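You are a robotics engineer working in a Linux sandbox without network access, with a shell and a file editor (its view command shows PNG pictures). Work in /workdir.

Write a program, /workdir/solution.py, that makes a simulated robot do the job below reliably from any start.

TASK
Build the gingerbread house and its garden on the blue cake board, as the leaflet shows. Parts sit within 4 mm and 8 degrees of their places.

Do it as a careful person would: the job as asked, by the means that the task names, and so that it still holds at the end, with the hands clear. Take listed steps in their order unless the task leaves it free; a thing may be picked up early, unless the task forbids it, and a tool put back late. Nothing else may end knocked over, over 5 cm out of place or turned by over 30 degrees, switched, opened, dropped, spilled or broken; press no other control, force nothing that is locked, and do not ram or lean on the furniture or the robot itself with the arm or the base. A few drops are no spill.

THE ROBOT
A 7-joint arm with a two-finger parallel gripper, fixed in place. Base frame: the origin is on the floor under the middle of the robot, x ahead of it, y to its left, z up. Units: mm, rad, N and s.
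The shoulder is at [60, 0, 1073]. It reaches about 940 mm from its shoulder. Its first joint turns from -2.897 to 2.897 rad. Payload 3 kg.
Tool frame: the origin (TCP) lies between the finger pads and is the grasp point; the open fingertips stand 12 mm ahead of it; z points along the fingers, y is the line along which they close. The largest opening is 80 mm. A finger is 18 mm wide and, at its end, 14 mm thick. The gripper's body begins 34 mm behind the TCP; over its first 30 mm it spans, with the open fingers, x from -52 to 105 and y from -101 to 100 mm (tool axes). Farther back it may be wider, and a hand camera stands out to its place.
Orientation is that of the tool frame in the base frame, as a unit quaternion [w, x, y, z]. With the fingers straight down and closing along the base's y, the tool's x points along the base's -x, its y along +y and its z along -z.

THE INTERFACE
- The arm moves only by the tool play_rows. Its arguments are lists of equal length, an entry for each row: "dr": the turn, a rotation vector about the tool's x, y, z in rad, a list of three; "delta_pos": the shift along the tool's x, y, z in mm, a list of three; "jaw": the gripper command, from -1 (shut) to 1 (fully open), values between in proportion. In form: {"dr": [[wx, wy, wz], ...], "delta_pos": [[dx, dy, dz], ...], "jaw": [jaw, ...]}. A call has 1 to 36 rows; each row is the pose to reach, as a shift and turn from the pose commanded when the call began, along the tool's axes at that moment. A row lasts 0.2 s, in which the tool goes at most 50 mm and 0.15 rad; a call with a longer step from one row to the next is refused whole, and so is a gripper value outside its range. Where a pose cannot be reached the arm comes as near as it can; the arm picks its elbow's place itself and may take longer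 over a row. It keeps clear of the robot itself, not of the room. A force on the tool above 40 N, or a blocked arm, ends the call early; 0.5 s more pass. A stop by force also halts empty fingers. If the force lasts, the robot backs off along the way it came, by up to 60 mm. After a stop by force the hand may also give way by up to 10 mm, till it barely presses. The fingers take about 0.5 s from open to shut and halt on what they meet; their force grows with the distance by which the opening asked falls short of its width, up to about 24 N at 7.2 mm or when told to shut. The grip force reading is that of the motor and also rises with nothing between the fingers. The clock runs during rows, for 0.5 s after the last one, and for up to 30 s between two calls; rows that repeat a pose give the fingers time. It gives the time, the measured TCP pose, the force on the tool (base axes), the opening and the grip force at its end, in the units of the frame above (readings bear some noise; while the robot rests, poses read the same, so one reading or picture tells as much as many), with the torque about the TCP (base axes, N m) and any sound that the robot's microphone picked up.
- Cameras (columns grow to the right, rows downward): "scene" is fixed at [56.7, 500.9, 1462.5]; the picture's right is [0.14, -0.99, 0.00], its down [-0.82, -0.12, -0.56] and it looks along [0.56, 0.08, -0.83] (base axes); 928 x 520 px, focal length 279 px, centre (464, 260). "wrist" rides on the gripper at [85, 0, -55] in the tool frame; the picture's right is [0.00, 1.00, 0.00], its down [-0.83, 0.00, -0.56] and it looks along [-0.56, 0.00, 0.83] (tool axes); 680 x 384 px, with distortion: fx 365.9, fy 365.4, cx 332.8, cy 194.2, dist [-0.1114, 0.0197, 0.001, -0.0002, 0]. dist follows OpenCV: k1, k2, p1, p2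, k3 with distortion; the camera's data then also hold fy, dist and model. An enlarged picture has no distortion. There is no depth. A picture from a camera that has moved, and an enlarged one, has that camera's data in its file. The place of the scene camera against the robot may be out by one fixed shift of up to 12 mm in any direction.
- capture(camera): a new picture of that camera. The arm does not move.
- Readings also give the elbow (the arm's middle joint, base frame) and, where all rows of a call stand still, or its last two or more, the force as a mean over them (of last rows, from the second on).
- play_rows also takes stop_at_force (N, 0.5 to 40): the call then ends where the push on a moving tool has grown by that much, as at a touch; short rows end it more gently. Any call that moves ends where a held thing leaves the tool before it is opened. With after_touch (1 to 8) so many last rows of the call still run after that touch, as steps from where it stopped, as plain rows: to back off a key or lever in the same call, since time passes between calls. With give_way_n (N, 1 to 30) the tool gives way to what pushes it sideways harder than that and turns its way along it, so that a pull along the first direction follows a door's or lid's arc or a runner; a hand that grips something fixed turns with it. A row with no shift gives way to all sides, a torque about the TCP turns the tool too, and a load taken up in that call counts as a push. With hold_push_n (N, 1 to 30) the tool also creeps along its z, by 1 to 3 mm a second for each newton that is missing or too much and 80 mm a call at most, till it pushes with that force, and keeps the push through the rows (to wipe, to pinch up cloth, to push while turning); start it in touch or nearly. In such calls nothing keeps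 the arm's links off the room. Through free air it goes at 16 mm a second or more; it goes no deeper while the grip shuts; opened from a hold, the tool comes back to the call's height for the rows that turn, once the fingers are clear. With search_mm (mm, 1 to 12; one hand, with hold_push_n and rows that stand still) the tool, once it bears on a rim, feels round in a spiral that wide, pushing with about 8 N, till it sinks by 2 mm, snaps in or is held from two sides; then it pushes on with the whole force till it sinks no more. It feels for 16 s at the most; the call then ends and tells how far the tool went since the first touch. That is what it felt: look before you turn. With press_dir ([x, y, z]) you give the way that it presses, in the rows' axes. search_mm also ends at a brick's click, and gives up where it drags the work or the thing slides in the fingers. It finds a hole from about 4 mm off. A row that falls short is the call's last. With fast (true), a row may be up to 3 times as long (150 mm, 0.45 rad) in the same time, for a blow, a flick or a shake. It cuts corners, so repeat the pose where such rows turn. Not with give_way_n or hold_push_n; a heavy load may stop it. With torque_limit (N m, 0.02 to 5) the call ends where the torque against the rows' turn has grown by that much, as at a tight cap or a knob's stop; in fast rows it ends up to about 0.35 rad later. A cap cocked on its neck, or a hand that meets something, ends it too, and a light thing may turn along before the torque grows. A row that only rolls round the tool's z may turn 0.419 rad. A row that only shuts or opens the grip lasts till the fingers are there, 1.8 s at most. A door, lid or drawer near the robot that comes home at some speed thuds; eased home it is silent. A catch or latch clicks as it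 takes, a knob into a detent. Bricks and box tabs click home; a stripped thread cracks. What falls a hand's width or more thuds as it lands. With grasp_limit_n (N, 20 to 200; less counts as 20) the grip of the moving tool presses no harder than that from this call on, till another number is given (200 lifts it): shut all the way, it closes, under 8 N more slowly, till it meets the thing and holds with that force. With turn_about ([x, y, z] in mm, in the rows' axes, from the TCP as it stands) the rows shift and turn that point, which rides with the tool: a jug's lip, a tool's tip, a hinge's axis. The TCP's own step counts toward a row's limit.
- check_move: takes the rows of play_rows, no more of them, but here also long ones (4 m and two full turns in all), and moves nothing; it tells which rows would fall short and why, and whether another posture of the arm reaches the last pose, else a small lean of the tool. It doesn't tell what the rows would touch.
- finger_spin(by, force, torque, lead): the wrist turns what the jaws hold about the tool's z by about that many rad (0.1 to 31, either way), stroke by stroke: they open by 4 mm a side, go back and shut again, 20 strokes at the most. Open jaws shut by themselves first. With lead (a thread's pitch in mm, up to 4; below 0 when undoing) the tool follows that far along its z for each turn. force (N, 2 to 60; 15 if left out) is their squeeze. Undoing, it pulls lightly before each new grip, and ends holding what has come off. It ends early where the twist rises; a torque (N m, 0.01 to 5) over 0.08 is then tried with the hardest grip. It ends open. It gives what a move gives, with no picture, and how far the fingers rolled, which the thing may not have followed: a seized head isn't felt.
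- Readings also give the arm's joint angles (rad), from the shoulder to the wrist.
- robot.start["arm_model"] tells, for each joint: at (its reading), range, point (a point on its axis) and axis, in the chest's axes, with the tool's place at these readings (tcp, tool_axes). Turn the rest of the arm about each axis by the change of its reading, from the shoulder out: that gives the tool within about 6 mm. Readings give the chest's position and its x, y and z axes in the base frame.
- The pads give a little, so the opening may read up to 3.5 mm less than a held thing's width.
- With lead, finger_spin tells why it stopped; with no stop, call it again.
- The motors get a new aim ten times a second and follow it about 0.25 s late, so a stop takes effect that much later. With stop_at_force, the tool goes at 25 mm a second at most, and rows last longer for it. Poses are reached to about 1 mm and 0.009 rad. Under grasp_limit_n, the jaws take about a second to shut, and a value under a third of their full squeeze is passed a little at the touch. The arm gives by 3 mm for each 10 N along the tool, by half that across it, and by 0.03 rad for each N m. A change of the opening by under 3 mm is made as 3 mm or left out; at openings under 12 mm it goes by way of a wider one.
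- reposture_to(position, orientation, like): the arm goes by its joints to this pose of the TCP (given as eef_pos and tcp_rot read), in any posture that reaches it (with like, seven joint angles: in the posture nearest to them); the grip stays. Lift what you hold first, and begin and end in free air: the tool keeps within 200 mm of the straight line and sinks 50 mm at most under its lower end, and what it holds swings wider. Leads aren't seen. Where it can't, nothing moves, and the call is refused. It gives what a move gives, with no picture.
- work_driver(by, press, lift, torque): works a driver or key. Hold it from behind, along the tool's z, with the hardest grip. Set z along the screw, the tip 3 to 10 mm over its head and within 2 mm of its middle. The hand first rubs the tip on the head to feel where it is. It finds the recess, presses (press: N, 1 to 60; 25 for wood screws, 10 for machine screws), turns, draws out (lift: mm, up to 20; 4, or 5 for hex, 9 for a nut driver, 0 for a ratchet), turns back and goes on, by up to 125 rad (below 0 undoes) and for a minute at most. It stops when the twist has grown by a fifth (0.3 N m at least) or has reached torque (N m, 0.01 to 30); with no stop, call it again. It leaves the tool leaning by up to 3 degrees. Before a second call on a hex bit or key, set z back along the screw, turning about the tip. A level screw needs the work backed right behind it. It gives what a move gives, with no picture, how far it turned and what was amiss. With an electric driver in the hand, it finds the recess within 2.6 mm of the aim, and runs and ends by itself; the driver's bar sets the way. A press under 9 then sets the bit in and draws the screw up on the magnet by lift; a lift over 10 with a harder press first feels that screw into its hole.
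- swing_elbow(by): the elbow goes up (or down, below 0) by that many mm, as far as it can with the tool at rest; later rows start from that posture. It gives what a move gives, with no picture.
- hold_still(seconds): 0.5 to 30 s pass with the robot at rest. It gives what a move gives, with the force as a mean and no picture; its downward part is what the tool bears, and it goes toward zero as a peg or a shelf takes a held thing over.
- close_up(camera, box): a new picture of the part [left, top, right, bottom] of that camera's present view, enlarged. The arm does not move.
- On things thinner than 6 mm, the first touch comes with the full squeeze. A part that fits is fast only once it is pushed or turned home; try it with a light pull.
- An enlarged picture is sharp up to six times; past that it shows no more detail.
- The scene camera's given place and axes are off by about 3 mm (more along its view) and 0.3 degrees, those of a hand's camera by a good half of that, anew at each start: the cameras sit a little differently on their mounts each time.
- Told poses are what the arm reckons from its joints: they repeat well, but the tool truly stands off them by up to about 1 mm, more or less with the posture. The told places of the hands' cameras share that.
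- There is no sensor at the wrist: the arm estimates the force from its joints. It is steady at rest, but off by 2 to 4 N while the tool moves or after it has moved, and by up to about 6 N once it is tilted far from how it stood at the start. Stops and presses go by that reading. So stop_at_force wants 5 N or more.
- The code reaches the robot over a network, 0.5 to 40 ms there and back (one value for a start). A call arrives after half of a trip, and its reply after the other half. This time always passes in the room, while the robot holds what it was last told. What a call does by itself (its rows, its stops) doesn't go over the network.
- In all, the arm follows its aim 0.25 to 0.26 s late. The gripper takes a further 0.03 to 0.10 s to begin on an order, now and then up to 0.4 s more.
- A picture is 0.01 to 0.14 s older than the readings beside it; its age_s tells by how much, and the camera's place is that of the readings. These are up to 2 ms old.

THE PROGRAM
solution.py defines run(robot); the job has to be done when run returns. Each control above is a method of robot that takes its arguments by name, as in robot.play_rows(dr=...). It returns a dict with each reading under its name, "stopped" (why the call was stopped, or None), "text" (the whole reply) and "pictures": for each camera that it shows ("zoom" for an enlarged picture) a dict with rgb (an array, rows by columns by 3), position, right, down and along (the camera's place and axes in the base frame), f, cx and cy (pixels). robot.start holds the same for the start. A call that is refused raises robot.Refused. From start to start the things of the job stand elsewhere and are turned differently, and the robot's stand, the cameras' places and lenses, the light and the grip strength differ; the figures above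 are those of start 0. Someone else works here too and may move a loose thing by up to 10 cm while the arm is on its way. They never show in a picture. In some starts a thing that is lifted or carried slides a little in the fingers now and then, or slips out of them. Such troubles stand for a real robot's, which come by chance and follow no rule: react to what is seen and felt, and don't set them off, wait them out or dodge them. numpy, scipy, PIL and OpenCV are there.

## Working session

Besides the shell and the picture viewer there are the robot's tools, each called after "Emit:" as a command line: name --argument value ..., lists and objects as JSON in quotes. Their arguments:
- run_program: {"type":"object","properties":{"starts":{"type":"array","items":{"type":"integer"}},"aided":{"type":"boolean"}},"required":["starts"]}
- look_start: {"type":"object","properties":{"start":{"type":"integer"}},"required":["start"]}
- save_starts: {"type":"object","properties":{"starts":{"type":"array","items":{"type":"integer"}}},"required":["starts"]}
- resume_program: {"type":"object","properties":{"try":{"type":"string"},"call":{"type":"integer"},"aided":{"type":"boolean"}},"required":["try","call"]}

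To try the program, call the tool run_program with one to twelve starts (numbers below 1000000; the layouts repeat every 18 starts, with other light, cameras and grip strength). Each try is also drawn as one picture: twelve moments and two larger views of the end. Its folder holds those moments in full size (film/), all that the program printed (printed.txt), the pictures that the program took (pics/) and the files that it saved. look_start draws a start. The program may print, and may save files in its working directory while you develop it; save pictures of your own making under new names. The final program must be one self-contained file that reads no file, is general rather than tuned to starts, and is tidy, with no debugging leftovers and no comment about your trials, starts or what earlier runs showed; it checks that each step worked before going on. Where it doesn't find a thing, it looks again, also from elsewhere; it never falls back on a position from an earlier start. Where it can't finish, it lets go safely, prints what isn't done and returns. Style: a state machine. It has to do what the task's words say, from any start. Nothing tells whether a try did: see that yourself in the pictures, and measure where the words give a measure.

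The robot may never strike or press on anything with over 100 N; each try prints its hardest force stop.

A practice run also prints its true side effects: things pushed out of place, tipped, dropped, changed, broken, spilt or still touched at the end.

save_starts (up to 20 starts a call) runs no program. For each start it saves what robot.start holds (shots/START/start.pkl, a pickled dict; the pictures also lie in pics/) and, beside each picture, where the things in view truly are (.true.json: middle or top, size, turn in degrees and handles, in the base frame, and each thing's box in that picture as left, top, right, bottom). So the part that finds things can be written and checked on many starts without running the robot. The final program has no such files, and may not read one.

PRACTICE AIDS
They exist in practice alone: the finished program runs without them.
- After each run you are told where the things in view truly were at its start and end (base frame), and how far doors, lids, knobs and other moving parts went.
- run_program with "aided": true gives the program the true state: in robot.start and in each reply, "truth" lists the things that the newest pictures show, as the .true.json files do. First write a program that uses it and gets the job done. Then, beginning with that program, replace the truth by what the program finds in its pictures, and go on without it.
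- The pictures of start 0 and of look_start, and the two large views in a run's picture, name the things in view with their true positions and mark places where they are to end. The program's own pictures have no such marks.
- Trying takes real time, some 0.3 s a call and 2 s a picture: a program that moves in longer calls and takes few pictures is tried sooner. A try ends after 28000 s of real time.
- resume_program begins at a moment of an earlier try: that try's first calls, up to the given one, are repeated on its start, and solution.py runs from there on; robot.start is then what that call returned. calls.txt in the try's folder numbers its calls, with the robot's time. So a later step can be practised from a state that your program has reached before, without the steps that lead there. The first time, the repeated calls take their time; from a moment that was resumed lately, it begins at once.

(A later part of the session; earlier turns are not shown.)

```bash
cd /workdir; cat src/d_arm.py
```

```text
# ------------------------------------------------------------------------------ the arm

SHOULDER = np.array([60.0, 0.0, 1073.0])
FULL_STRETCH = 716.0            # from the shoulder to the wrist
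CAMERA = pose((85, 0, -55), np.array([[0, -0.826, -0.564], [1, 0, 0], [0, -0.564, 0.826]]))
CAMERA_PITCH = rad(34.3)        # between the fingers and the camera's line of sight
PADS = pose((0, 0, 3))          # the middle of the pads
WHOLE = {'wrist': (0, 0, 680, 384), 'scene': (0, 0, 928, 520)}
MOST_ROWS = 30
PINCH = 0.65                    # how far under its width the jaws shut on a brittle thing


def pointing(yaw, tilt=0.0):
    """Fingers down with the camera looking toward yaw, then tilted toward where it looks."""
    return turned(Z, yaw) @ turned(Y, -tilt) @ pose(turn=np.diag([-1.0, 1.0, -1.0]))


def looking_at(target, yaw, pitch, distance):
    """The tool's pose from which the camera sees the target, pitch away from straight down."""
    T = pointing(yaw, pitch - CAMERA_PITCH)
    return shifted(T, target - apply(T @ CAMERA, Z * distance))


def bearing(point):
    return heading(point - SHOULDER)


def radius(point):
    return np.linalg.norm((point - SHOULDER)[:2])


def around_shoulder(angle, distance):
    """The point of the table at this bearing and radius."""
    return np.r_[SHOULDER[:2] + distance * np.array([np.cos(angle), np.sin(angle)]), RACK_TOP]


def easy_pose(angle):
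    """A pose high over the table at this bearing, with every joint well within its range."""
    return shifted(pointing(angle + np.pi / 4), around_shoulder(angle, 470) + Z * 270)


def raised(T, height, pull):
    """The pose T lifted to at least a height, and pulled toward the robot."""
    inward = -pull * unit((T[:3, 3] - SHOULDER) * [1, 1, 0])
    return shifted(T, inward + Z * max(height - T[2, 3], 0))


def posture(T):
    """With the elbow up: the wrist's distance from the shoulder, its bend, and its roll from mid-range."""
    x, z = T[:3, 0], T[:3, 2]
    line = T[:3, 3] - 207 * z - SHOULDER
    line -= 88 * unit(line - (line @ z) * z)
    stretch = np.linalg.norm(line)
    at_wrist = np.arccos(np.clip((393 ** 2 + stretch ** 2 - 327 ** 2) / (2 * 393 * stretch), -1, 1))
    pitch = np.arcsin(line[2] / stretch) - at_wrist - 0.21
    forearm = unit(line * [1, 1, 0]) * np.cos(pitch) + Z * np.sin(pitch)
    level, hinge = unit(np.cross(Z, line)), np.cross(forearm, z)
    side = np.sign(hinge @ level)
    hinge = side * hinge + 0.6 * level
    roll = np.arctan2(z @ np.cross(hinge, x), hinge @ x)
    return stretch, side * np.arccos(forearm @ z), wrapped(0.75 * np.pi + roll)


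def strain(T):
    """How awkward a pose is for the arm; infinite if it is out of the question."""
    stretch, bend, roll = posture(T)
    if stretch > FULL_STRETCH or bend < -0.55 or abs(roll) > 2.7:
        return np.inf
    return (max(stretch - 650, 0) / 25) ** 2 + (max(0.45 - bend, 0) / 0.35) ** 2 + (max(abs(roll) - 2, 0) / 0.35) ** 2


def sweep(A, B, stride, turn, eased=False):
    """Poses from A to B, a stride and a turn apart at most, the way round that the wrist allows."""
    def attitude(T):
        axis = np.cross(-Z, T[:3, 2])
        lean = unit(axis) * np.arctan2(np.linalg.norm(axis), -T[2, 2])
        return np.r_[T[:3, 3], lean, heading(-(pose(turn=-lean) @ T)[:3, 0])]

    start, change = attitude(A), attitude(B) - attitude(A)
    allowed = wrapped(bearing(B[:3, 3]) - bearing(A[:3, 3])) - (posture(B)[2] - posture(A)[2])
    change[6] = allowed + wrapped(change[6] - allowed) if gap(A, B)[1] > 0.3 else wrapped(change[6])
    count = max(np.linalg.norm(change[:3]) / stride, (np.linalg.norm(change[3:6]) + abs(change[6])) / turn, 1e-6)
    shares = np.linspace(0, 1, int(np.ceil(count * 1.5 + 1 if eased else count)) + 1)[1:]
    shares = shares ** 2 * (3 - 2 * shares) if eased else shares
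    return [pose(at[:3], at[3:6]) @ pointing(at[6]) for at in start + shares[:, None] * change]


class Arm:
    """Moves the tool, works the jaws and takes pictures."""

    def __init__(self, robot):
        self.robot = robot
        self.opening, self.pinching = 80.0, False
        self.hand = Body(hand_shape(80), np.eye(4))
        self.correction, self.gains = np.eye(4), np.ones(3)
        self._note(robot.start)
        self.commanded = self.T

    def _note(self, reply):
        self.width, self.grip_force, self.elbow = reply['width'], reply['grasp_force'], np.array(reply['elbow'])
        self.hand.T = pose(reply['eef_pos'], Rotation.from_quat(np.roll(reply['tcp_rot'], -1)).as_matrix())
        self.hand.shape = hand_shape(round(self.width))

    @property
    def T(self):
        return self.hand.T

    @property
    def holding(self):
        if self.pinching:
            return self.width > self.opening - 0.1
        return self.grip_force > 0.7 and self.width > self.opening + 0.3

    def _rows(self, poses):
        steps = np.array([twist(inverse(self.commanded) @ T) for T in poses])
        for before, turn in zip(steps[:, 3:], steps[1:, 3:]):
            turn[:] = min(turn, turn - 2 * np.pi * unit(turn), key=lambda way: np.linalg.norm(way - before))
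        return dict(delta_pos=steps[:, :3].tolist(), dr=steps[:, 3:].tolist(), jaw=[self.opening / 40 - 1] * len(poses))

    def _play(self, poses, **options):
        for some in np.array_split(np.array(poses), -(-len(poses) // MOST_ROWS)):
            held, reply = self.holding, self.robot.play_rows(**self._rows(some), **options)
            self._note(reply)
            if held and not self.holding and self.width > self.opening + 0.3:
                self._note(self.robot.hold_still(seconds=0.5))      # slack, but not shut: read the grip again
            # The joints stick and slip, so one reading tells only roughly what is commanded.
            self.commanded = self.T if reply['stopped'] else between(some[-1], self.T, 0.4)
            if reply['stopped']:
                return False
        return True

    def _through(self, goals, *pace):
        return [T for A, B in zip([self.commanded, *goals], goals) for T in sweep(A, B, *pace)]

    def reaches(self, *goals):
        """Whether the arm can go through these poses in turn."""
        try:
            return 'would fall short' not in self.robot.check_move(**self._rows(self._through(goals, 400, 1.0)))
        except self.robot.Refused:
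            return False

    def move(self, *goals):
        """Straight moves through free air; tells whether the arm arrived."""
        free = self._play(self._through(goals, 45, 0.14, True))
        distance, angle = gap(self.T, goals[-1])
        return free and distance < 6 and angle < 0.05

    def reposture(self, goal):
        """Goes by the joints to an easy pose, with the elbow up; tells whether the arm arrived."""
        try:
            self._note(self.robot.reposture_to(
                position=goal[:3, 3].tolist(), like=[bearing(goal[:3, 3]), -0.2, 0, 2.4, 0, 0.9, -0.8],
                orientation=np.roll(Rotation.from_matrix(goal[:3, :3]).as_quat(), 1).tolist()))
        except self.robot.Refused:
            return False
        self.commanded = self.T
        return gap(self.T, goal)[0] < 10

    def settle(self, goal, point=(0, 0, 0)):
        """Goes to a pose close by, until a point that rides with the tool is well in its place."""
        for _ in range(4):
            miss = apply(goal, point) - apply(self.T, point)
            if np.linalg.norm(miss * [1, 1, 0.4]) < 0.55 and gap(self.T, goal)[1] < 0.009:
                break
            self.move(goal)

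    def creep(self, shift, stride, force=6.0):
        """A slow straight shift that ends at a touch; tells whether it went all the way."""
        return self._play(sweep(self.commanded, shifted(self.commanded, shift), stride, 1), stop_at_force=force)

    def jaws(self, opening):
        self.opening, self.pinching = float(np.clip(opening, 0, 80)), False
        self._play([self.commanded] * 3)

    def jaws_miss(self, opening):
        """Works the jaws, and tells by how much they stand wider than asked."""
        self.jaws(opening)
        return self.width - opening

    def feel(self, width):
        """How wide a thing is that the pads may meet a little sooner than at this width."""
        self.jaws(width + 4.3)
        felt = width + 0.3 + self.jaws_miss(width + 0.3)
        self.jaws(width + 9)
        return max(felt, width)

    def trim_jaws(self, width):
        """Readies the empty jaws for a pinch at this width.

        They step by whole millimetres from where they stand, and only a long stroke changes the odd fraction."""
        for stroke in range(40):
            misses = [self.jaws_miss(width - PINCH + wider) for wider in (14, 10, 7, 3)]
            if np.abs(misses).max() < 0.35 and abs(np.mean(misses)) < 0.16:
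                break
            self.jaws(4 + stroke * 2.7 % 7)

    def pinch(self, width):
        """Shuts trimmed jaws on a brittle thing by their least step, which ends a hair under its width."""
        if abs(self.jaws_miss(width - PINCH + 3)) < 0.38:
            self.jaws(width - 0.2)
            self.pinching = True

    def raise_elbow(self):
        """Brings the elbow back over the line to the wrist if it has strayed to the side."""
        wrist = apply(self.T, Z * -207)
        if abs((self.elbow - SHOULDER) @ unit(np.cross(Z, wrist - SHOULDER))) > 45:
            self._note(self.robot.swing_elbow(by=100))

    def look(self, camera='wrist', box=None):
        """An undistorted picture of a part of the camera's view, by default of all."""
        reply = self.robot.close_up(camera=camera, box=[int(edge) for edge in box or WHOLE[camera]])
        picture, hand = reply['pictures']['zoom'], Body(self.hand.shape, self.T)
        return View(picture, hand, self.correction, self.gains) if camera == 'wrist' else View(picture, hand)

    def look_closer(self, body, whole, margin):
        """An enlarged picture of a body that the whole view shows, in a list; none if it would gain nothing."""
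        pixels, depth = whole.project(apply(body.T, body.shape.wires))
        shown = whole.holds(pixels)
        if not shown.any():
            return []
        # The raw picture, in which the box is given, has a longer focal length at its middle.
        flat = (pixels[shown] - whole.middle) / whole.focal
        pixels = whole.middle + 366 * flat * (1 - 0.1 * np.minimum((flat ** 2).sum(1, keepdims=True), 1))
        low, high = pixels.min(0), pixels.max(0)
        share = max(((high - low + 2 * margin * 366 / depth[shown].min()) / whole.size).max(), 1 / 4)
        if share > 0.8:
            return []
        size = np.array(WHOLE['wrist'][2:])
        corner = np.clip((low + high - share * size) / 2, 0, (1 - share) * size)
        return [self.look(box=[*corner, *(corner + share * size)])]
```

```bash
cd /workdir; cat src/e_plan.py
```

```text
# ------------------------------------------------------------------------------ the plan

FROM_ABOVE = -0.55      # the upward part of the fingers' direction is less than this
FROM_ASIDE = -0.3       # and less than this where a part that has fallen is stood up
ON_FACE, ON_SIDE = (np.pi / 2, 0, 0), (0, rad(102), 0)      # the turns by which a part falls over


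@dataclass(eq=False)
class Grip:
    pose: np.ndarray    # of the tool in the part's frame
    width: float
    cost: float
    squash: float       # to what share of its width the pads press the part
    span: float         # what the open jaws have to take in
    tipped: np.ndarray  # how the closing jaws tip the part, where the hand leans to reach it


@dataclass
class Kind:
    shape: Shape
    symmetry: int       # in how many turns about its z it looks the same
    grips: list
    lines: list         # on which the jaws can take it when it has fallen over: middle, direction and width
    squeeze: float      # by how much the jaws are asked to shut under its width
    face: tuple = (0, 1, 0)     # the side from which it is seen best
    rock: float = 0.003         # how far it may rock from pad to pad
    drop: float = 0.0           # how far over its seat it is let go
    falls: tuple = (ON_FACE,)   # the ways in which it can lie
    stout: bool = False         # let go aslant, it drops onto its foot
    capped: bool = False        # the pads may meet a cap that is wider than the rest, and crush it
    squat: bool = False         # caught aslant on its socket's rim, it looks nearly as if it were seated

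    @property
    def brittle(self):
        return self.squeeze == PINCH


def grips(width, yaws, spots, tilts, cost=0.0, squash=1.0):
    """Grips with the middle of the pads at spots of a part, tilted by so many degrees."""
    return [Grip(pose(spot) @ pointing(yaw, rad(tilt)) @ inverse(PADS), width, cost + (tilt / 35) ** 2, squash,
                 width, np.eye(4)) for yaw, spot, tilt in itertools.product(yaws, spots, tilts)]


def leaning(upright, degrees, pivot):
    """Grips by the faces that reach farther: the hand leans, and the part tips about a height as the jaws shut."""
    return [replace(grip, cost=grip.cost + 2.5 + degrees / 8,
                    span=grip.width + 2 * rad(degrees) * (grip.pose[2, 3] - pivot + 12),
                    tipped=pose(Z * pivot, X * side * rad(degrees)) @ pose(Z * -pivot))
            for grip in upright for side in (-1, 1)]


BY_FACES, BY_EDGES, ALL_ROUND = (0, np.pi), (-np.pi / 2, np.pi / 2), np.arange(16) * np.pi / 8
SLIGHT, STEEP = (0, -12, 12, -24, 24), (0, -12, 12, -22, 22, -30, 30, -37, 37, -45, 45)


def across(width, *heights):
    return [((0, 0, height), X, width) for height in heights]


def through(width, *spots):
    return [((x, 0, z), Y, width) for x, z in spots]


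def end_to_end(width, *places):
    return [((x, 0, width / 2), Z, width) for x in places]


def grips_round(T, middle, direction, width):
    """Grips from above on a line through a part in the pose T, with the pads reaching more or less far past it."""
    middle, y = apply(T, middle), T[:3, :3] @ direction
    down = unit(y[2] * y - Z)
    frame = inverse(T) @ pose(middle, np.c_[np.cross(y, down), y, down])
    return [Grip(frame @ pose(Z * (reach - 9 * (np.cos(tilt) + abs(np.sin(tilt)))), Y * tilt) @ turned(Z, yaw)
                 @ inverse(PADS), width, 4 + 5 / reach, 1.0, width, np.eye(4))
            for tilt, yaw, reach in itertools.product(rad(np.arange(-48, 49, 12)), BY_FACES, (9, 6, 3.5, 2, 1))
            if abs(y[2]) < 0.8 and middle[2] - reach > TABLE_TOP]


def gable():
    by_peak = grips(7, BY_FACES, [(0, 0, 84)], SLIGHT, squash=0.9)
    by_eave = grips(7, BY_FACES, [(-45, 0, 56), (45, 0, 56)], STEEP, 6, 0.9)
    return Kind(gable_shape(), 2, by_peak + leaning(by_peak, 7, 4.5) + leaning(by_peak, 12, 4.5) + by_eave,
                through(7, (0, 84), (-45, 50), (45, 50), (-40, 14), (40, 14)), 4.2)


def wall():
    lines = across(74, 47, 29, 11) + end_to_end(58, -22, 0, 22) + through(7, (0, 45), (-25, 40), (25, 40))
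    return Kind(wall_shape(), 2, grips(7, BY_FACES, [(0, 0, 42)], SLIGHT, squash=0.9), lines, 4.2)


def door():
    holds = grips(29.5, BY_EDGES, [(0, 0, 28)], STEEP) + grips(29.5, BY_EDGES, [(0, -4, 33), (0, 4, 33)], STEEP, 1)
    return Kind(door_shape(), 2, holds, across(29.5, 28, 18, 8) + end_to_end(46.8, 0) + through(7, (0, 32)), 3.3)


def roof():
    def by_knob(height, tilts):
        return grips(28, BY_FACES, [(8.3, 0, height)], tilts, squash=0.945)

    holds = (by_knob(18, (0,)) + by_knob(20.5, STEEP[1:]) + leaning(by_knob(24, STEEP), 6, 20)
             + leaning(by_knob(26.5, STEEP), 10, 20) + grips(27, BY_EDGES, [(8.3, 0, 20.5)], STEEP, 3.5, 0.93))
    return Kind(roof_shape(), 1, holds, [], 2.7, face=(0, 0, 1))


def chimney():
    holds = (grips(26, BY_FACES, [(0, 0, 30.5)], (0,)) + grips(26, BY_FACES, [(0, 0, 32)], STEEP[1:])
             + grips(28.2, BY_EDGES, [(0, 0, 34)], SLIGHT, 2))
    lines = across(28.2, 34) + across(41.6, 8) + through(26, (0, 31))
    return Kind(chimney_shape(), 2, holds, lines, 1.7, falls=(ON_FACE, ON_SIDE), stout=True, capped=True)


def tree(shape):
    """Trees are too thin to be pinched by their faces, so they hang by the tips of a tier."""
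    lines = across(33.5, 49) + across(43.4, 29) + across(52, 6)
    return Kind(shape, 2, grips(33.5, BY_EDGES, [(0, 0, 51)], STEEP), lines, 2.5, rock=0.03)


def gumdrop(material):
    holds = grips(19.5, ALL_ROUND, [(0, 0, 18)], STEEP, squash=0.94)
    return Kind(gumdrop_shape(material), 16, holds, across(19.5, 9, 13) + end_to_end(21, 0), 4.2,
                face=(0, 0, 0), drop=2, stout=True, squat=True)


def fence():
    holds = grips(60, BY_EDGES, [(0, 0, 23), (0, 0, 27)], SLIGHT)
    return Kind(fence_shape(), 2, holds, across(60, 25, 15, 6), PINCH, drop=1)


def stick():
    holds = grips(12, ALL_ROUND, [(0, 0, 35)], SLIGHT) + grips(12, ALL_ROUND, [(0, 0, 43)], SLIGHT, 1.5)
    return Kind(stick_shape(), 16, holds, across(12, 46, 28, 10), 3.2, face=(0, 0, 0))


KINDS = {
    'gable': gable(),
    'wall': wall(),
    'door': door(),
    'roof': roof(),
    'chimney': chimney(),
    'dark tree': tree(dark_tree_shape()),
    'pale tree': tree(pale_tree_shape()),
    'orange gumdrop': gumdrop(ORANGE),
    'purple gumdrop': gumdrop(PURPLE),
    'yellow gumdrop': gumdrop(YELLOW),
    'fence': fence(),
    'candy stick': stick(),
}


class Part(Body):
    def __init__(self, name, T=NOWHERE, carrier=None):
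        self.name, self.kind = name, KINDS[name]
        self.picks = []         # the poses in which the tool has gone for it
        self.searches = 0       # since it was last in the hand
        super().__init__(self.kind.shape, T, carrier)

    @property
    def fallen(self):
        return bool(self.T[2, 2] < 0.8)

    @property
    def rise(self):
        """The way in which it comes free: a part that only leans may still be in its slot."""
        return Z if self.fallen else self.T[:3, 2]

    @property
    def grips(self):
        """Those that come from above."""
        askew = bool(self.T[2, 2] < 0.99)
        spare = [grip for line in self.kind.lines * askew for grip in grips_round(self.T, *line)]
        return [grip for grip in self.kind.grips + spare if (self.T @ grip.tipped @ grip.pose)[2, 2] < FROM_ABOVE]


@dataclass
class Gate:
    """A stretch of the way into a seat on which a part may catch, as heights over the seat."""
    top: float
    passed: float
    swivel: float = 0.0     # the part goes through it turned by this much, to be narrower


@dataclass(eq=False)
class Seat:
    """A part's place on a base, and the way from which it comes in, in its own frame."""
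    name: str
    base: Body
    pose: np.ndarray
    gates: list
    rim: bool = True        # whether the last gate is a socket with a level rim
    way: tuple = (0, 0, 1)
    mate: 'Seat' = None     # the seat of the part that it slots into
    cost: float = 0.0
    part: Part = None
    tries: int = 0

    @property
    def T(self):
        if self.mate:
            return self.base.T @ pose((*self.mate.part.local[:2, 3], 0), self.pose[:3, :3])
        return self.base.T @ self.pose

    def has(self, part):
        """Whether the part sits here, well within what the leaflet allows."""
        kind, local = part.kind, inverse(self.T) @ part.T
        spin = 0 if kind.symmetry > 2 else wrapped(heading(local[:3, 0]) * kind.symmetry) / kind.symmetry
        off = part.centre - apply(self.T, kind.shape.centre)
        return (part.name == self.name and np.linalg.norm(off) < 3.2 and not (kind.squat and off[2] > 0.9)
                and np.hypot(np.arccos(min(local[2, 2], 1)), spin) < rad(5.5))


def leaflet_steps(board):
    def seat(name, place, *gates, yaw=0.0, z=0.0, **more):
        return Seat(name, board, pose((*place, z), Z * yaw), list(gates), **more)

    across, sides = np.pi / 2, (-1, 1)
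    pitch = np.arctan2(RIDGE[1] - EAVE[1], EAVE[0])
    on_slope = pose((EAVE[0], 0, EAVE[1]), Y * pitch) @ pose((-42.7, 0, 0))
    dark_trees = [seat('dark tree', place, Gate(10.5, 4.5), yaw=across) for place in TREES]
    return [
        [seat('gable', (0, HOUSE_Y + side * 42.1), Gate(12.5, 3.5)) for side in sides],
        [seat('wall', (side * 51.75, HOUSE_Y), Gate(82, 52, rad(30)), Gate(12.5, 4.5), yaw=across) for side in sides],
        [seat('door', (0, DOOR_Y), Gate(9.5, 4.5))],
        [Seat('roof', board, pose(Y * HOUSE_Y, Z * yaw) @ on_slope, [Gate(10, 2.5)], rim=False, way=(-0.15, 0, 1))
         for yaw in (0, np.pi)],
        [seat('chimney', (0, HOUSE_Y), Gate(10, 2.5), z=99.3, rim=False)],
        dark_trees,
        [seat('pale tree', place, Gate(70, 65), Gate(35, 30), Gate(10.5, 4.5), rim=False, mate=mate)
         for place, mate in zip(TREES, dark_trees)],
        [seat(colour + ' gumdrop', place, Gate(7, 2.5), rim=False)
         for colour, place in zip(('orange', 'purple', 'yellow'), GUMDROPS)],
        [seat('fence', place, Gate(9.5, 4.5)) for place in FENCES],
        [seat('candy stick', place, Gate(15.5, 6)) for place in STICKS],
    ]


@dataclass
class Plan:
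    part: Part
    grip: Grip
    seat: Seat = None
    turn: float = 0.0   # of the part on its seat, one of those in which it looks the same
    pick_opening: float = 0.0
    place_opening: float = 0.0

    @property
    def depth(self):
        """How far the fingertips reach down past the part's top."""
        return ((apply(self.part.T, self.part.shape.corners) - self.pick()[:3, 3]) @ self.part.rise).max() + 15

    @property
    def way(self):
        return self.seat.T[:3, :3] @ self.seat.way

    @property
    def seated(self):
        return self.seat.T @ turned(Z, self.turn)

    def pick(self, height=0.0):
        return shifted(self.part.T @ self.grip.tipped @ self.grip.pose, self.part.rise * height)

    def over(self, height=0.0):
        """The part's pose at a height over the place where it is let go."""
        return shifted(self.seated, self.way * (self.part.kind.drop + height))

    def place(self, height=0.0):
        return self.over(height) @ self.grip.pose

    def hidden(self, height, bodies):
        """How much of the part the others hide from the camera at a height over its seat."""
        others = [body for body in bodies if body is not self.part]
        return hidden_share(Body(self.part.shape, self.over(height)), self.place(height), others)


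def room_for_hand(T, way, width, obstacles):
    """The cost of bringing the open hand to a pose along a way, and the opening that suits best."""
    best = np.inf, 0
    for play, cost in ((7, 0), (4.5, 0.4), (3, 1.2)):
        opening = min(width + 2 * play, 80)
        shape, least = hand_shape(round(opening)), 8
        for height in (0, 12, 30, 60):
            if least > 1:
                least = clearance(Body(shape, shifted(T, way * height)), obstacles, least)
        if least > 1:
            best = min(best, (cost + ((8 - least) / 3.5) ** 2, opening))
        if least == 8:
            break
    return best


def hidden_share(body, T, obstacles):
    """How much of a body the obstacles hide from the camera when the tool is at T."""
    origin = (T @ CAMERA)[:3, 3]
    sight = apply(body.T, body.shape.wires[::4]) - origin
    return np.mean(cast(obstacles, origin, unit(sight))[0] < np.linalg.norm(sight, axis=1))


def viewpoints(part, start, bodies, views):
    """Poses of the tool from which the camera sees a part's face unlike in the views, the best first."""
    others, face = [body for body in bodies if body is not part], part.T[:3, :3] @ part.kind.face

    def cost(T):
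        sight = (T @ CAMERA)[:3, 2]
        edge_on = max(0.8 - abs(sight @ face), 0)
        alike = max([0] + [sight @ view.T[:3, 2] - 0.7 for view in views])
        return strain(T) + 5 * hidden_share(part, T, others) + 10 * edge_on + 40 * alike + 0.4 * gap(start, T)[1]

    poses = [looking_at(part.centre, yaw, CAMERA_PITCH, distance) for yaw in ALL_ROUND for distance in (230, 300)]
    return sorted((T for T in poses if strain(T) < np.inf), key=cost)[:10]


def best_first(items, *stages):
    """What comes of the items through all stages, the cheapest first; a stage yields extra costs and new items."""
    order = itertools.count()
    queue = [(0.0, next(order), 0, item) for item in items]
    while queue:
        cost, _, done, item = heapq.heappop(queue)
        if done == len(stages):
            yield item
            continue
        for extra, successor in stages[done](item):
            if extra < np.inf:
                heapq.heappush(queue, (cost + extra, next(order), done + 1, successor))


def plans(parts, seats, bodies, held=None, useful=lambda seat: True):
    """The ways to bring one of the parts to a useful seat, the best first; held is the grip, if it has one."""
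    rooms = {}

    def awkwardness(T):
        return strain(T) - 2 * np.log(-T[2, 2])

    def room(part, T, way, width):
        key = part, width, (np.round(T, 2) + 0).tobytes()
        if key not in rooms:
            rooms[key] = room_for_hand(T, way, width, [body for body in bodies if body is not part])
        return rooms[key]

    def with_grips(part):
        for plan in (Plan(part, grip) for grip in part.grips):
            tried = sum(bool(np.less(gap(T, plan.pick()), (8, 0.25)).all()) for T in part.picks)
            yield plan.grip.cost + 1.5 * tried + awkwardness(plan.pick()), plan

    def with_room_to_pick(plan):
        cost, opening = room(plan.part, plan.pick(), plan.part.rise, plan.grip.span)
        yield cost, replace(plan, pick_opening=opening)

    def with_seats(plan):
        part = plan.part
        for seat, turn in itertools.product(seats, np.linspace(0, 2 * np.pi, part.kind.symmetry, endpoint=False)):
            plan = replace(plan, seat=seat, turn=turn)
            if seat.name == part.name and (T := plan.place())[2, 2] < (FROM_ASIDE if part.fallen else FROM_ABOVE):
                yield seat.cost + 3 * seat.tries + awkwardness(T), plan

    def with_room_to_place(plan):
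        if useful(plan.seat):
            cost, opening = room(plan.part, plan.place(), plan.way, plan.grip.width)
            if cost < np.inf:
                yield cost + 6 * plan.hidden(plan.seat.gates[-1].top + 3, bodies), replace(plan, place_opening=opening)

    if held:
        return best_first([Plan(part, held, pick_opening=held.width) for part in parts], with_seats, with_room_to_place)
    return best_first(parts, with_grips, with_room_to_pick, with_seats, with_room_to_place)


def route(hand, load, goal, obstacles):
    """Waypoints to the goal: up, across and down, no higher than it takes; None if there is no room."""
    start, obstacles = hand.T, [body for body in obstacles if body is not load]
    riders = [(hand.shape, np.eye(4))] + ([(load.shape, load.local)] if load else [])

    def room(T, limit):
        return min(clearance(Body(shape, T @ local), obstacles, limit) for shape, local in riders)

    lowest = min(start[2, 3], goal[2, 3])
    ends = min(room(start, 10), room(goal, 10)) - 1.5
    for pull, rise in sorted(itertools.product((0, 70, 140), range(0, 301, 30)), key=sum):
        first, last = raised(start, lowest + rise, pull), raised(goal, lowest + rise, pull)
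        legs = (first, last, 20 if rise else ends + 1), (start, first, ends), (last, goal, ends)
        if all(room(T, least + 1) > least and posture(T)[0] < FULL_STRETCH
               for A, B, least in legs for T in sweep(A, B, 18, 0.15)):
            return [first, last, goal]
    return None
```

```bash
cd /workdir; cat src/g_job.py
```

```text
# ------------------------------------------------------------------------------ the job

HOVER = 70.0        # over a grip, for the look before and after
MOST_TRIES = 10     # for each seat
MOST_SEARCHES = 5   # for a part that cannot be found or taken
# Where a part that catches is tried next: along the camera's view, in which it is seen least well, and across.
NUDGES = [(0, 0), (0, 0), (-1.4, 0), (1.4, 0), (0, 1), (0, -1), (-2.6, 0), (2.6, 0),
          (-1.2, 1.4), (1.2, -1.4), (-1.2, -1.4), (1.2, 1.4)]


class Job:
    """The state machine: each state is a method that returns the next one."""

    def __init__(self, robot):
        self.arm, self.table = Arm(robot), Table()
        self.steps = leaflet_steps(self.table.board)
        self.part, self.plan = None, None
        self.views = []         # pictures that the next state goes on with
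        self.guesses = []       # where a part that went missing may be
        self.gates = []         # those that the part in the hand has still to pass
        self.attempts = 0       # at the first of them
        self.board_searches = 0

    def run(self):
        state = self.find_board
        while state:
            state = state()

    # -- helpers

    @property
    def seats(self):
        return [seat for step in self.steps for seat in step]

    @property
    def open_seats(self):
        """The free seats of the first step that is not done."""
        return next(filter(None, ([seat for seat in step if not seat.part] for step in self.steps)), [])

    @property
    def load(self):
        return next(iter(self.table.riders(self.arm.hand)), None)

    def follow_route(self, goal):
        path = route(self.arm.hand, self.load, goal, self.table.bodies)
        if not (path and self.arm.reaches(*path) and self.arm.move(*path)):
            return False
        self.arm.raise_elbow()
        return True

    def travel(self, goal):
        """Goes to a pose round everything that is known; tells whether it arrived.

        Where the joints do not allow that, it goes by way of an easy pose."""
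        if self.follow_route(goal):
            return True
        if self.load and not self.arm.holding:
            return False
        stop = easy_pose(bearing(self.arm.T[:3, 3]))
        if not self.arm.reaches(stop):
            return self.unwind(stop) and self.follow_route(goal)
        return self.arm.reaches(stop, goal) and self.follow_route(stop) and self.follow_route(goal)

    def unwind(self, goal):
        """Frees a wrist that has flipped over: up into free air, and from there by the joints."""
        stops = [raised(self.arm.T, height, pull) for height in (1020, 980, 940) for pull in (0, 80, 160)]
        return any(map(self.follow_route, stops)) and self.arm.reposture(goal)

    def view_of(self, target, swing=0.0, pitch=0.35, distance=440):
        """A picture of a point in a list, if need be from nearer the robot; it is empty if the arm cannot get there."""
        for ease in (0, 0.25, 0.5):
            if self.travel(looking_at(target, bearing(target) + swing * (1 - ease), pitch + ease, distance)):
                return [self.arm.look()]
        return []

    def look_at(self, body, margin=8):
        """The whole view from where the hand is, and an enlarged one of a body."""
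        whole = self.arm.look()
        return [whole, *self.arm.look_closer(body, whole, margin)]

    def first_workable(self, candidates):
        for plan in itertools.islice(candidates, 60):
            fetch = [] if self.load else [plan.pick(HOVER), plan.pick(), plan.pick(HOVER)]
            if self.arm.reaches(easy_pose(bearing(plan.part.centre)), *fetch, plan.place(HOVER), plan.place()):
                return plan
        return None

    def detours(self, part, places, seats):
        """Plans that bring a part to a place where it can be taken anew, with a grip that suits one of the seats."""
        @functools.cache
        def useful(place):
            onward = plans([Part(part.name, place.T)], seats, self.table.others(part))
            return not place.has(part) and self.first_workable(onward)
        return plans([part], places, self.table.bodies, useful=useful)

    def ways(self, parts, seats):
        """Series of plans that bring one of the parts nearer to one of the seats, the most direct first."""
        table = self.table
        yield plans(parts, seats, table.bodies)
        for part in parts:
            parking = table.parking(part)
            if part.fallen:
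                yield plans([part], parking, table.bodies)
                yield self.detours(part, table.beds(part, 1), parking)
            else:
                yield self.detours(part, parking, seats)
        for other in table.riders(None):
            if other not in parts and clearance(other, parts, 30) < 30:
                away = [place for place in table.parking(other) if clearance(Body(other.shape, place.T), parts, 50) == 50]
                yield plans([other], away, table.bodies)

    # -- states that find things

    def find_board(self):
        arm, table = self.arm, self.table
        self.board_searches += 1
        table.locate(table.board, [arm.look('scene')], SHOULDER, 1200)
        arm.move(shifted(arm.T, Z * max(1100 - arm.T[2, 3], 0)))
        guesses = [table.board.centre] * table.board.found
        guesses += [around_shoulder(angle, 580) for angle in bearing(arm.T[:3, 3]) + np.arange(0, -3, -0.6)]
        for guess in guesses:
            self.views = self.view_of(guess)
            if self.views and table.locate(table.board, self.views, guess, 600):
                arm.gains = arm.gains * white_balance(table.board, self.views)
                self.views[0].adjust(arm.correction, arm.gains)
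                return self.find_leaflet
        return self.finish

    def find_leaflet(self):
        table, middle = self.table, self.table.board.centre
        behind = around_shoulder(bearing(middle), radius(middle) + 220) + Z * 130
        for swing in (0, 0.4, -0.4):
            if table.locate(table.leaflet, self.views + self.view_of(behind, swing, 1.0, 480), middle, 450):
                break
        return self.calibrate_camera

    def calibrate_camera(self):
        arm, table = self.arm, self.table
        close = [view for swing, pitch in ((1.1, 0.6), (0, 0.1), (-1.1, 0.6))
                 for view in self.view_of(table.board.centre, swing, pitch, 260)]
        if fit(table.board, self.views + close, table.bodies, FLAT, 10) < 0.6 * SEEN:
            return self.find_board if self.board_searches < 3 else self.finish
        arm.correction = calibrate(table.board, self.views + close, table.bodies)
        return self.survey

    def survey(self):
        """Looks to both sides of the board for whatever has not been found."""
        table, middle = self.table, self.table.board.centre
        for swing, farther in ((0.6, 0), (0.9, 0), (0.4, 150), (0.3, -150)):
            missing = [body for body in (table.rack, *table.riders(None), table.tray) if not body.found]
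            if not missing:
                break
            for side in (-1, 1):
                self.views += self.view_of(around_shoulder(bearing(middle) + side * swing, radius(middle) + farther))
            for body in missing:
                table.locate(body, self.views, middle, 600)
        table.map_cloth(self.views)
        return self.choose

    def scan(self):
        """Looks over the whole table for a part that is missing."""
        table, part, middle = self.table, self.part, self.table.board.centre
        for swings, farther in (((0.6, 0, -0.6), 0), ((-0.9, -0.3, 0.3, 0.9), -120), ((0.45, -0.45), 120)):
            views = [view for swing in swings
                     for view in self.view_of(around_shoulder(bearing(middle) + swing, radius(middle) + farther))]
            slots = [seat.T for seat in table.slots(part)]
            if table.identify(part, views, slots + table.sightings(part, views, middle, 600)):
                return self.examine
        return self.choose

    def seek(self):
        """Looks from three sides for a part that is not where it was taken to be."""
        table, part = self.table, self.part
        middle = np.r_[part.centre[:2], RACK_TOP + 20]
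        views = [view for swing in (0, 1.1, -1.1) for view in self.view_of(middle, swing, 0.5, 330)]
        for body in (table.board, table.rack, table.tray):
            if np.linalg.norm(body.centre - middle) < 220 and not table.follow(body, views, 6):
                table.locate(body, views, body.centre, 350)
        guesses = [part.T, *self.guesses, *table.sightings(part, views, middle, 220)]
        if table.identify(part, views, guesses):
            return self.examine
        part.put(NOWHERE, None)
        self.guesses = []
        return self.choose

    def examine(self):
        """Looks closely at how the part that was sought stands or lies."""
        table, part = self.table, self.part
        middle, views = part.centre, []
        for swing in (-0.9, 0.9):
            for whole in self.view_of(middle, swing, 0.65, 260):
                views += self.arm.look_closer(part, whole, 20) or [whole]
        guesses = [part.T, *(T for T in self.guesses if gap(T, part.T)[0] < 40)]
        if part.fallen:
            guesses.append(part.T @ pose(2 * part.shape.centre, Y * np.pi))     # head to foot
        guesses += table.sightings(part, views, middle, part.shape.radius + 30)
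        if views and not table.identify(part, views, guesses):
            part.put(NOWHERE, None)
        for seat in self.open_seats:
            if seat.has(part):
                seat.part = part
        self.guesses = []
        return self.choose

    # -- states that fetch a part

    def choose(self):
        table, seats = self.table, [seat for seat in self.open_seats if seat.tries < MOST_TRIES]
        if not seats:
            return self.finish
        used = [seat.part for seat in self.seats]
        parts = [part for part in table.parts if part not in used and part.name in [seat.name for seat in seats]]
        doubtful = min(parts, key=lambda part: (part.found, part.searches, part.T[2, 2]))
        # A part that is missing may lie in the way of the others, so it is looked for first.
        ready = [part for part in parts if part.found and (doubtful.found or doubtful.searches)]
        ready = list(filter(table.free_to_lift, ready))
        plan = next(filter(None, map(self.first_workable, self.ways(ready, seats))), None)
        if plan:
            self.part, self.plan = plan.part, plan
            plan.part.picks.append(plan.pick())
            (plan.seat if plan.seat in seats else seats[0]).tries += 1
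            return self.approach
        if doubtful.searches == MOST_SEARCHES:
            return self.finish
        self.part = doubtful
        doubtful.searches += 1
        return self.seek if doubtful.found else self.scan

    def approach(self):
        arm, table, plan, part = self.arm, self.table, self.plan, self.plan.part
        if part.kind.brittle:
            arm.trim_jaws(plan.grip.width)
        arm.jaws(plan.pick_opening)
        if not self.travel(plan.pick(HOVER)):
            return self.choose
        expected, self.views = part.T, self.look_at(part)
        if part.carrier:
            table.follow(part.carrier, self.views, 6)
            seen = table.refit(part, self.views, SNUG, 3)
        else:
            seen = table.refit_loose(part, self.views)
        if not seen:
            return self.seek
        return self.grasp if gap(part.T, expected)[0] < 8 else self.choose

    def grasp(self):
        arm, table, plan, part = self.arm, self.table, self.plan, self.plan.part
        height = plan.depth + 8
        arm.move(plan.pick(height))
        views = self.look_at(part)
        if not table.refit(part, views, np.multiply(SNUG, 0.6), 2.5):
            return self.seek
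        if not part.carrier:
            table.refit_loose(part, self.views + views)
        arm.settle(plan.pick(height))
        if arm.creep(-part.rise * height, 3):
            arm.settle(plan.pick())
        if gap(arm.T, plan.pick())[0] < 3:      # the fingertips may just touch what a part lies on
            if part.kind.brittle:
                arm.pinch(plan.grip.width)
            else:
                width = arm.feel(plan.grip.width) if part.kind.capped else plan.grip.width
                arm.jaws(width + 3)
                arm.jaws(width - part.kind.squeeze)
            if arm.holding and arm.width < plan.grip.width + 2.4:
                self.guesses, part.searches = [part.T], 0
                # The pads centre and square the part; its other errors stay.
                error = twist(inverse(plan.pick()) @ arm.T) * [1, 0, 1, 0, 1, 0]
                part.put(arm.T @ inverse(plan.grip.pose @ pose(error[:3], error[3:])), arm.hand)
                return self.lift
            arm.jaws(plan.pick_opening)
        arm.creep(part.rise * height, 4, 8)
        return self.seek

    def lift(self):
        arm, as_it_stood = self.arm, Part(self.part.name, self.guesses[0])
        for shift, stride in ((as_it_stood.rise * 16, 3), (Z * 25, 5)):
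            arm.creep(shift, stride, 10)
            if not arm.holding:
                return self.lost
        return self.carry

    def lost(self):
        """The part has slipped out of the fingers."""
        arm, plan, part = self.arm, self.plan, self.plan.part
        self.guesses.append(plan.seated)
        fallen = shifted(part.T, Z * (RACK_TOP - part.T[2, 3]))
        part.put(min(fallen, *self.guesses, key=lambda T: gap(T, fallen)[0] + 30 * (T is fallen)), None)
        arm.jaws(plan.pick_opening)
        arm.creep(Z * 50, 5, 10)
        return self.seek

    # -- states that set a part in

    def target(self, height, aside=0.0, swivel=0.0):
        """The tool's pose that holds the part at a height over its seat."""
        return self.plan.over(height) @ pose(Y * aside, Z * swivel) @ inverse(self.load.local)

    def height(self):
        """How high the part in the hand is over its seat."""
        way = self.plan.way
        return (self.load.T - self.plan.over())[:3, 3] @ way / (way @ way)

    def go_to_height(self, height):
        if abs(height - self.height()) > 1:
            self.arm.creep(self.plan.way * (height - self.height()), 4, 9)

    def lookout(self):
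        """The height from which the part in the hand and its seat are first looked at."""
        heights = self.plan.seat.gates[0].top + np.arange(25, 101, 15)
        return next((height for height in heights if self.plan.hidden(height, self.table.bodies) < 0.25), heights[0])

    def easiest(self, *poses):
        """Of poses of the tool, the one that suits the arm best and leaves the hand the most room."""
        obstacles = self.table.others(self.load)
        return min(poses, key=lambda T: strain(T) - clearance(Body(self.arm.hand.shape, T), obstacles, 10))

    def entry(self, height, nudge):
        """The target for the next gate, turned as that asks, the way that is nearest."""
        poses = [self.target(height, swivel=side * self.gates[0].swivel) for side in (-1, 1)]
        nearest = min(poses, key=lambda T: gap(T, self.arm.T)[1])
        return shifted(nearest, apply(turned(Z, heading(-nearest[:3, 0])), (*nudge, 0)))

    def watch(self):
        """Refits the part in the hand and its seat to fresh pictures; tells whether the seat's base was seen."""
        arm, table, part, seat = self.arm, self.table, self.load, self.plan.seat
        views = self.look_at(part, 14)
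        table.refit_held(part, self.plan.grip.squash, views, arm.T @ PADS)
        seen = seat.base is TABLE or table.follow(seat.base, views[:1])
        if seat.mate:
            table.refit(seat.mate.part, views, (0.3, 0.5, 0.1, 0.003, 0.002, 0.005), 2.5)
        return seen

    def sound(self):
        """Sets the part down on its socket's rim, to square it and to feel how far it hangs from the fingers."""
        rim, part = self.gates[0].top, self.load
        self.go_to_height(rim + 16)
        self.arm.settle(self.easiest(self.target(rim + 16, 5), self.target(rim + 16, -5)))
        if not self.arm.creep(self.plan.way * -20, 1.5, 7):
            part.T = shifted(part.T, Z * (rim + 0.5 - self.height()))
        self.go_to_height(rim + 5)

    def carry(self):
        table, seat = self.table, self.plan.seat
        self.gates, self.attempts = list(seat.gates), 0
        for looked_again in (False, True):
            height, swivel = self.lookout(), self.gates[0].swivel
            arrived = self.travel(self.easiest(self.target(height, swivel=swivel), self.target(height, swivel=-swivel)))
            if not self.arm.holding:
                return self.lost
            if not arrived:
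                return self.put_back
            if self.watch() or looked_again:
                break
            views = self.view_of(seat.base.centre) + self.view_of(seat.base.centre, 0.8)
            if not (table.follow(seat.base, views, 8) or table.locate(seat.base, views, seat.base.centre, 350)):
                return self.put_back
        return self.insert

    def insert(self):
        arm, plan, gate = self.arm, self.plan, self.gates[0]
        self.go_to_height(gate.top + 3)
        self.watch()
        self.go_to_height(gate.top + 3)
        arm.settle(self.entry(gate.top + 3, NUDGES[self.attempts]), self.load.local[:3, 3])
        goal = gate.passed - 2.5 if self.gates[1:] else 0 if plan.part.kind.drop else -2
        arm.creep(plan.way * (goal - self.height()), 1.5, 9)
        if not arm.holding:
            return self.lost
        self.watch()
        if self.height() > gate.passed:
            return self.back_off
        self.gates, self.attempts = self.gates[1:], 0
        if not self.gates:
            return self.release
        arm.settle(self.target(self.height()))
        return self.insert

    def back_off(self):
        """The part has stopped short: it has caught on something, or hangs lower than it was taken to."""
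        seat = self.plan.seat
        self.attempts += 1
        if self.attempts == len(NUDGES):
            self.go_to_height(seat.gates[0].top + 15)
            return self.put_back
        if seat.rim and not self.gates[1:] and self.attempts % 4 == 1 and not self.load.kind.brittle:
            self.sound()
        if self.gates[0] is seat.gates[0]:
            self.go_to_height(self.lookout())
            self.watch()
        return self.insert if self.arm.holding else self.lost

    def put_back(self):
        """Finds a place to park the part in the hand."""
        table, plan = self.table, self.plan
        if not self.arm.holding:
            return self.lost
        if plan.seat not in self.seats:
            return self.set_down
        parking = self.first_workable(plans([plan.part], table.parking(plan.part), table.bodies, plan.grip))
        if not parking:
            return self.set_down
        self.plan = parking
        return self.carry

    def set_down(self):
        """Lowers the part until it rests on whatever is under it, and lets go."""
        arm, plan, part = self.arm, self.plan, self.plan.part
        arm.creep(Z * (TABLE_TOP - 3 - apply(part.T, part.shape.corners)[:, 2].min()), 4, 7)
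        arm.jaws(plan.grip.width + 9)
        part.put(part.T, None)
        arm.creep(Z * (plan.depth + 12), 4, 8)
        return self.seek

    def release(self):
        arm, plan = self.arm, self.plan
        arm.jaws(plan.place_opening)
        plan.part.put(plan.seated, None if plan.seat.base is TABLE else plan.seat.base)
        self.guesses = []
        arm.creep(plan.way * (plan.depth + 12), 4, 8)
        return self.check

    def check(self):
        """Looks from two sides whether the part sits in its place now that it is let go."""
        arm, table, plan, part = self.arm, self.table, self.plan, self.plan.part
        views = []
        for _ in range(2):
            if any(map(self.travel, viewpoints(part, arm.T, table.bodies, views))):
                views += self.look_at(part)
        if part.carrier:
            table.follow(part.carrier, views)
        if table.identify(part, views, [plan.seated]) and plan.seat.has(part):
            plan.seat.part = part
            return self.choose
        self.guesses = [plan.seated]
        return self.seek

    def finish(self):
        self.travel(easy_pose(bearing(self.arm.T[:3, 3])))
        undone = [seat.name for seat in self.seats if not seat.part]
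        print('Not done: ' + ', '.join(undone) if undone else 'The house and its garden are built.')


def run(robot):
    Job(robot).run()
```

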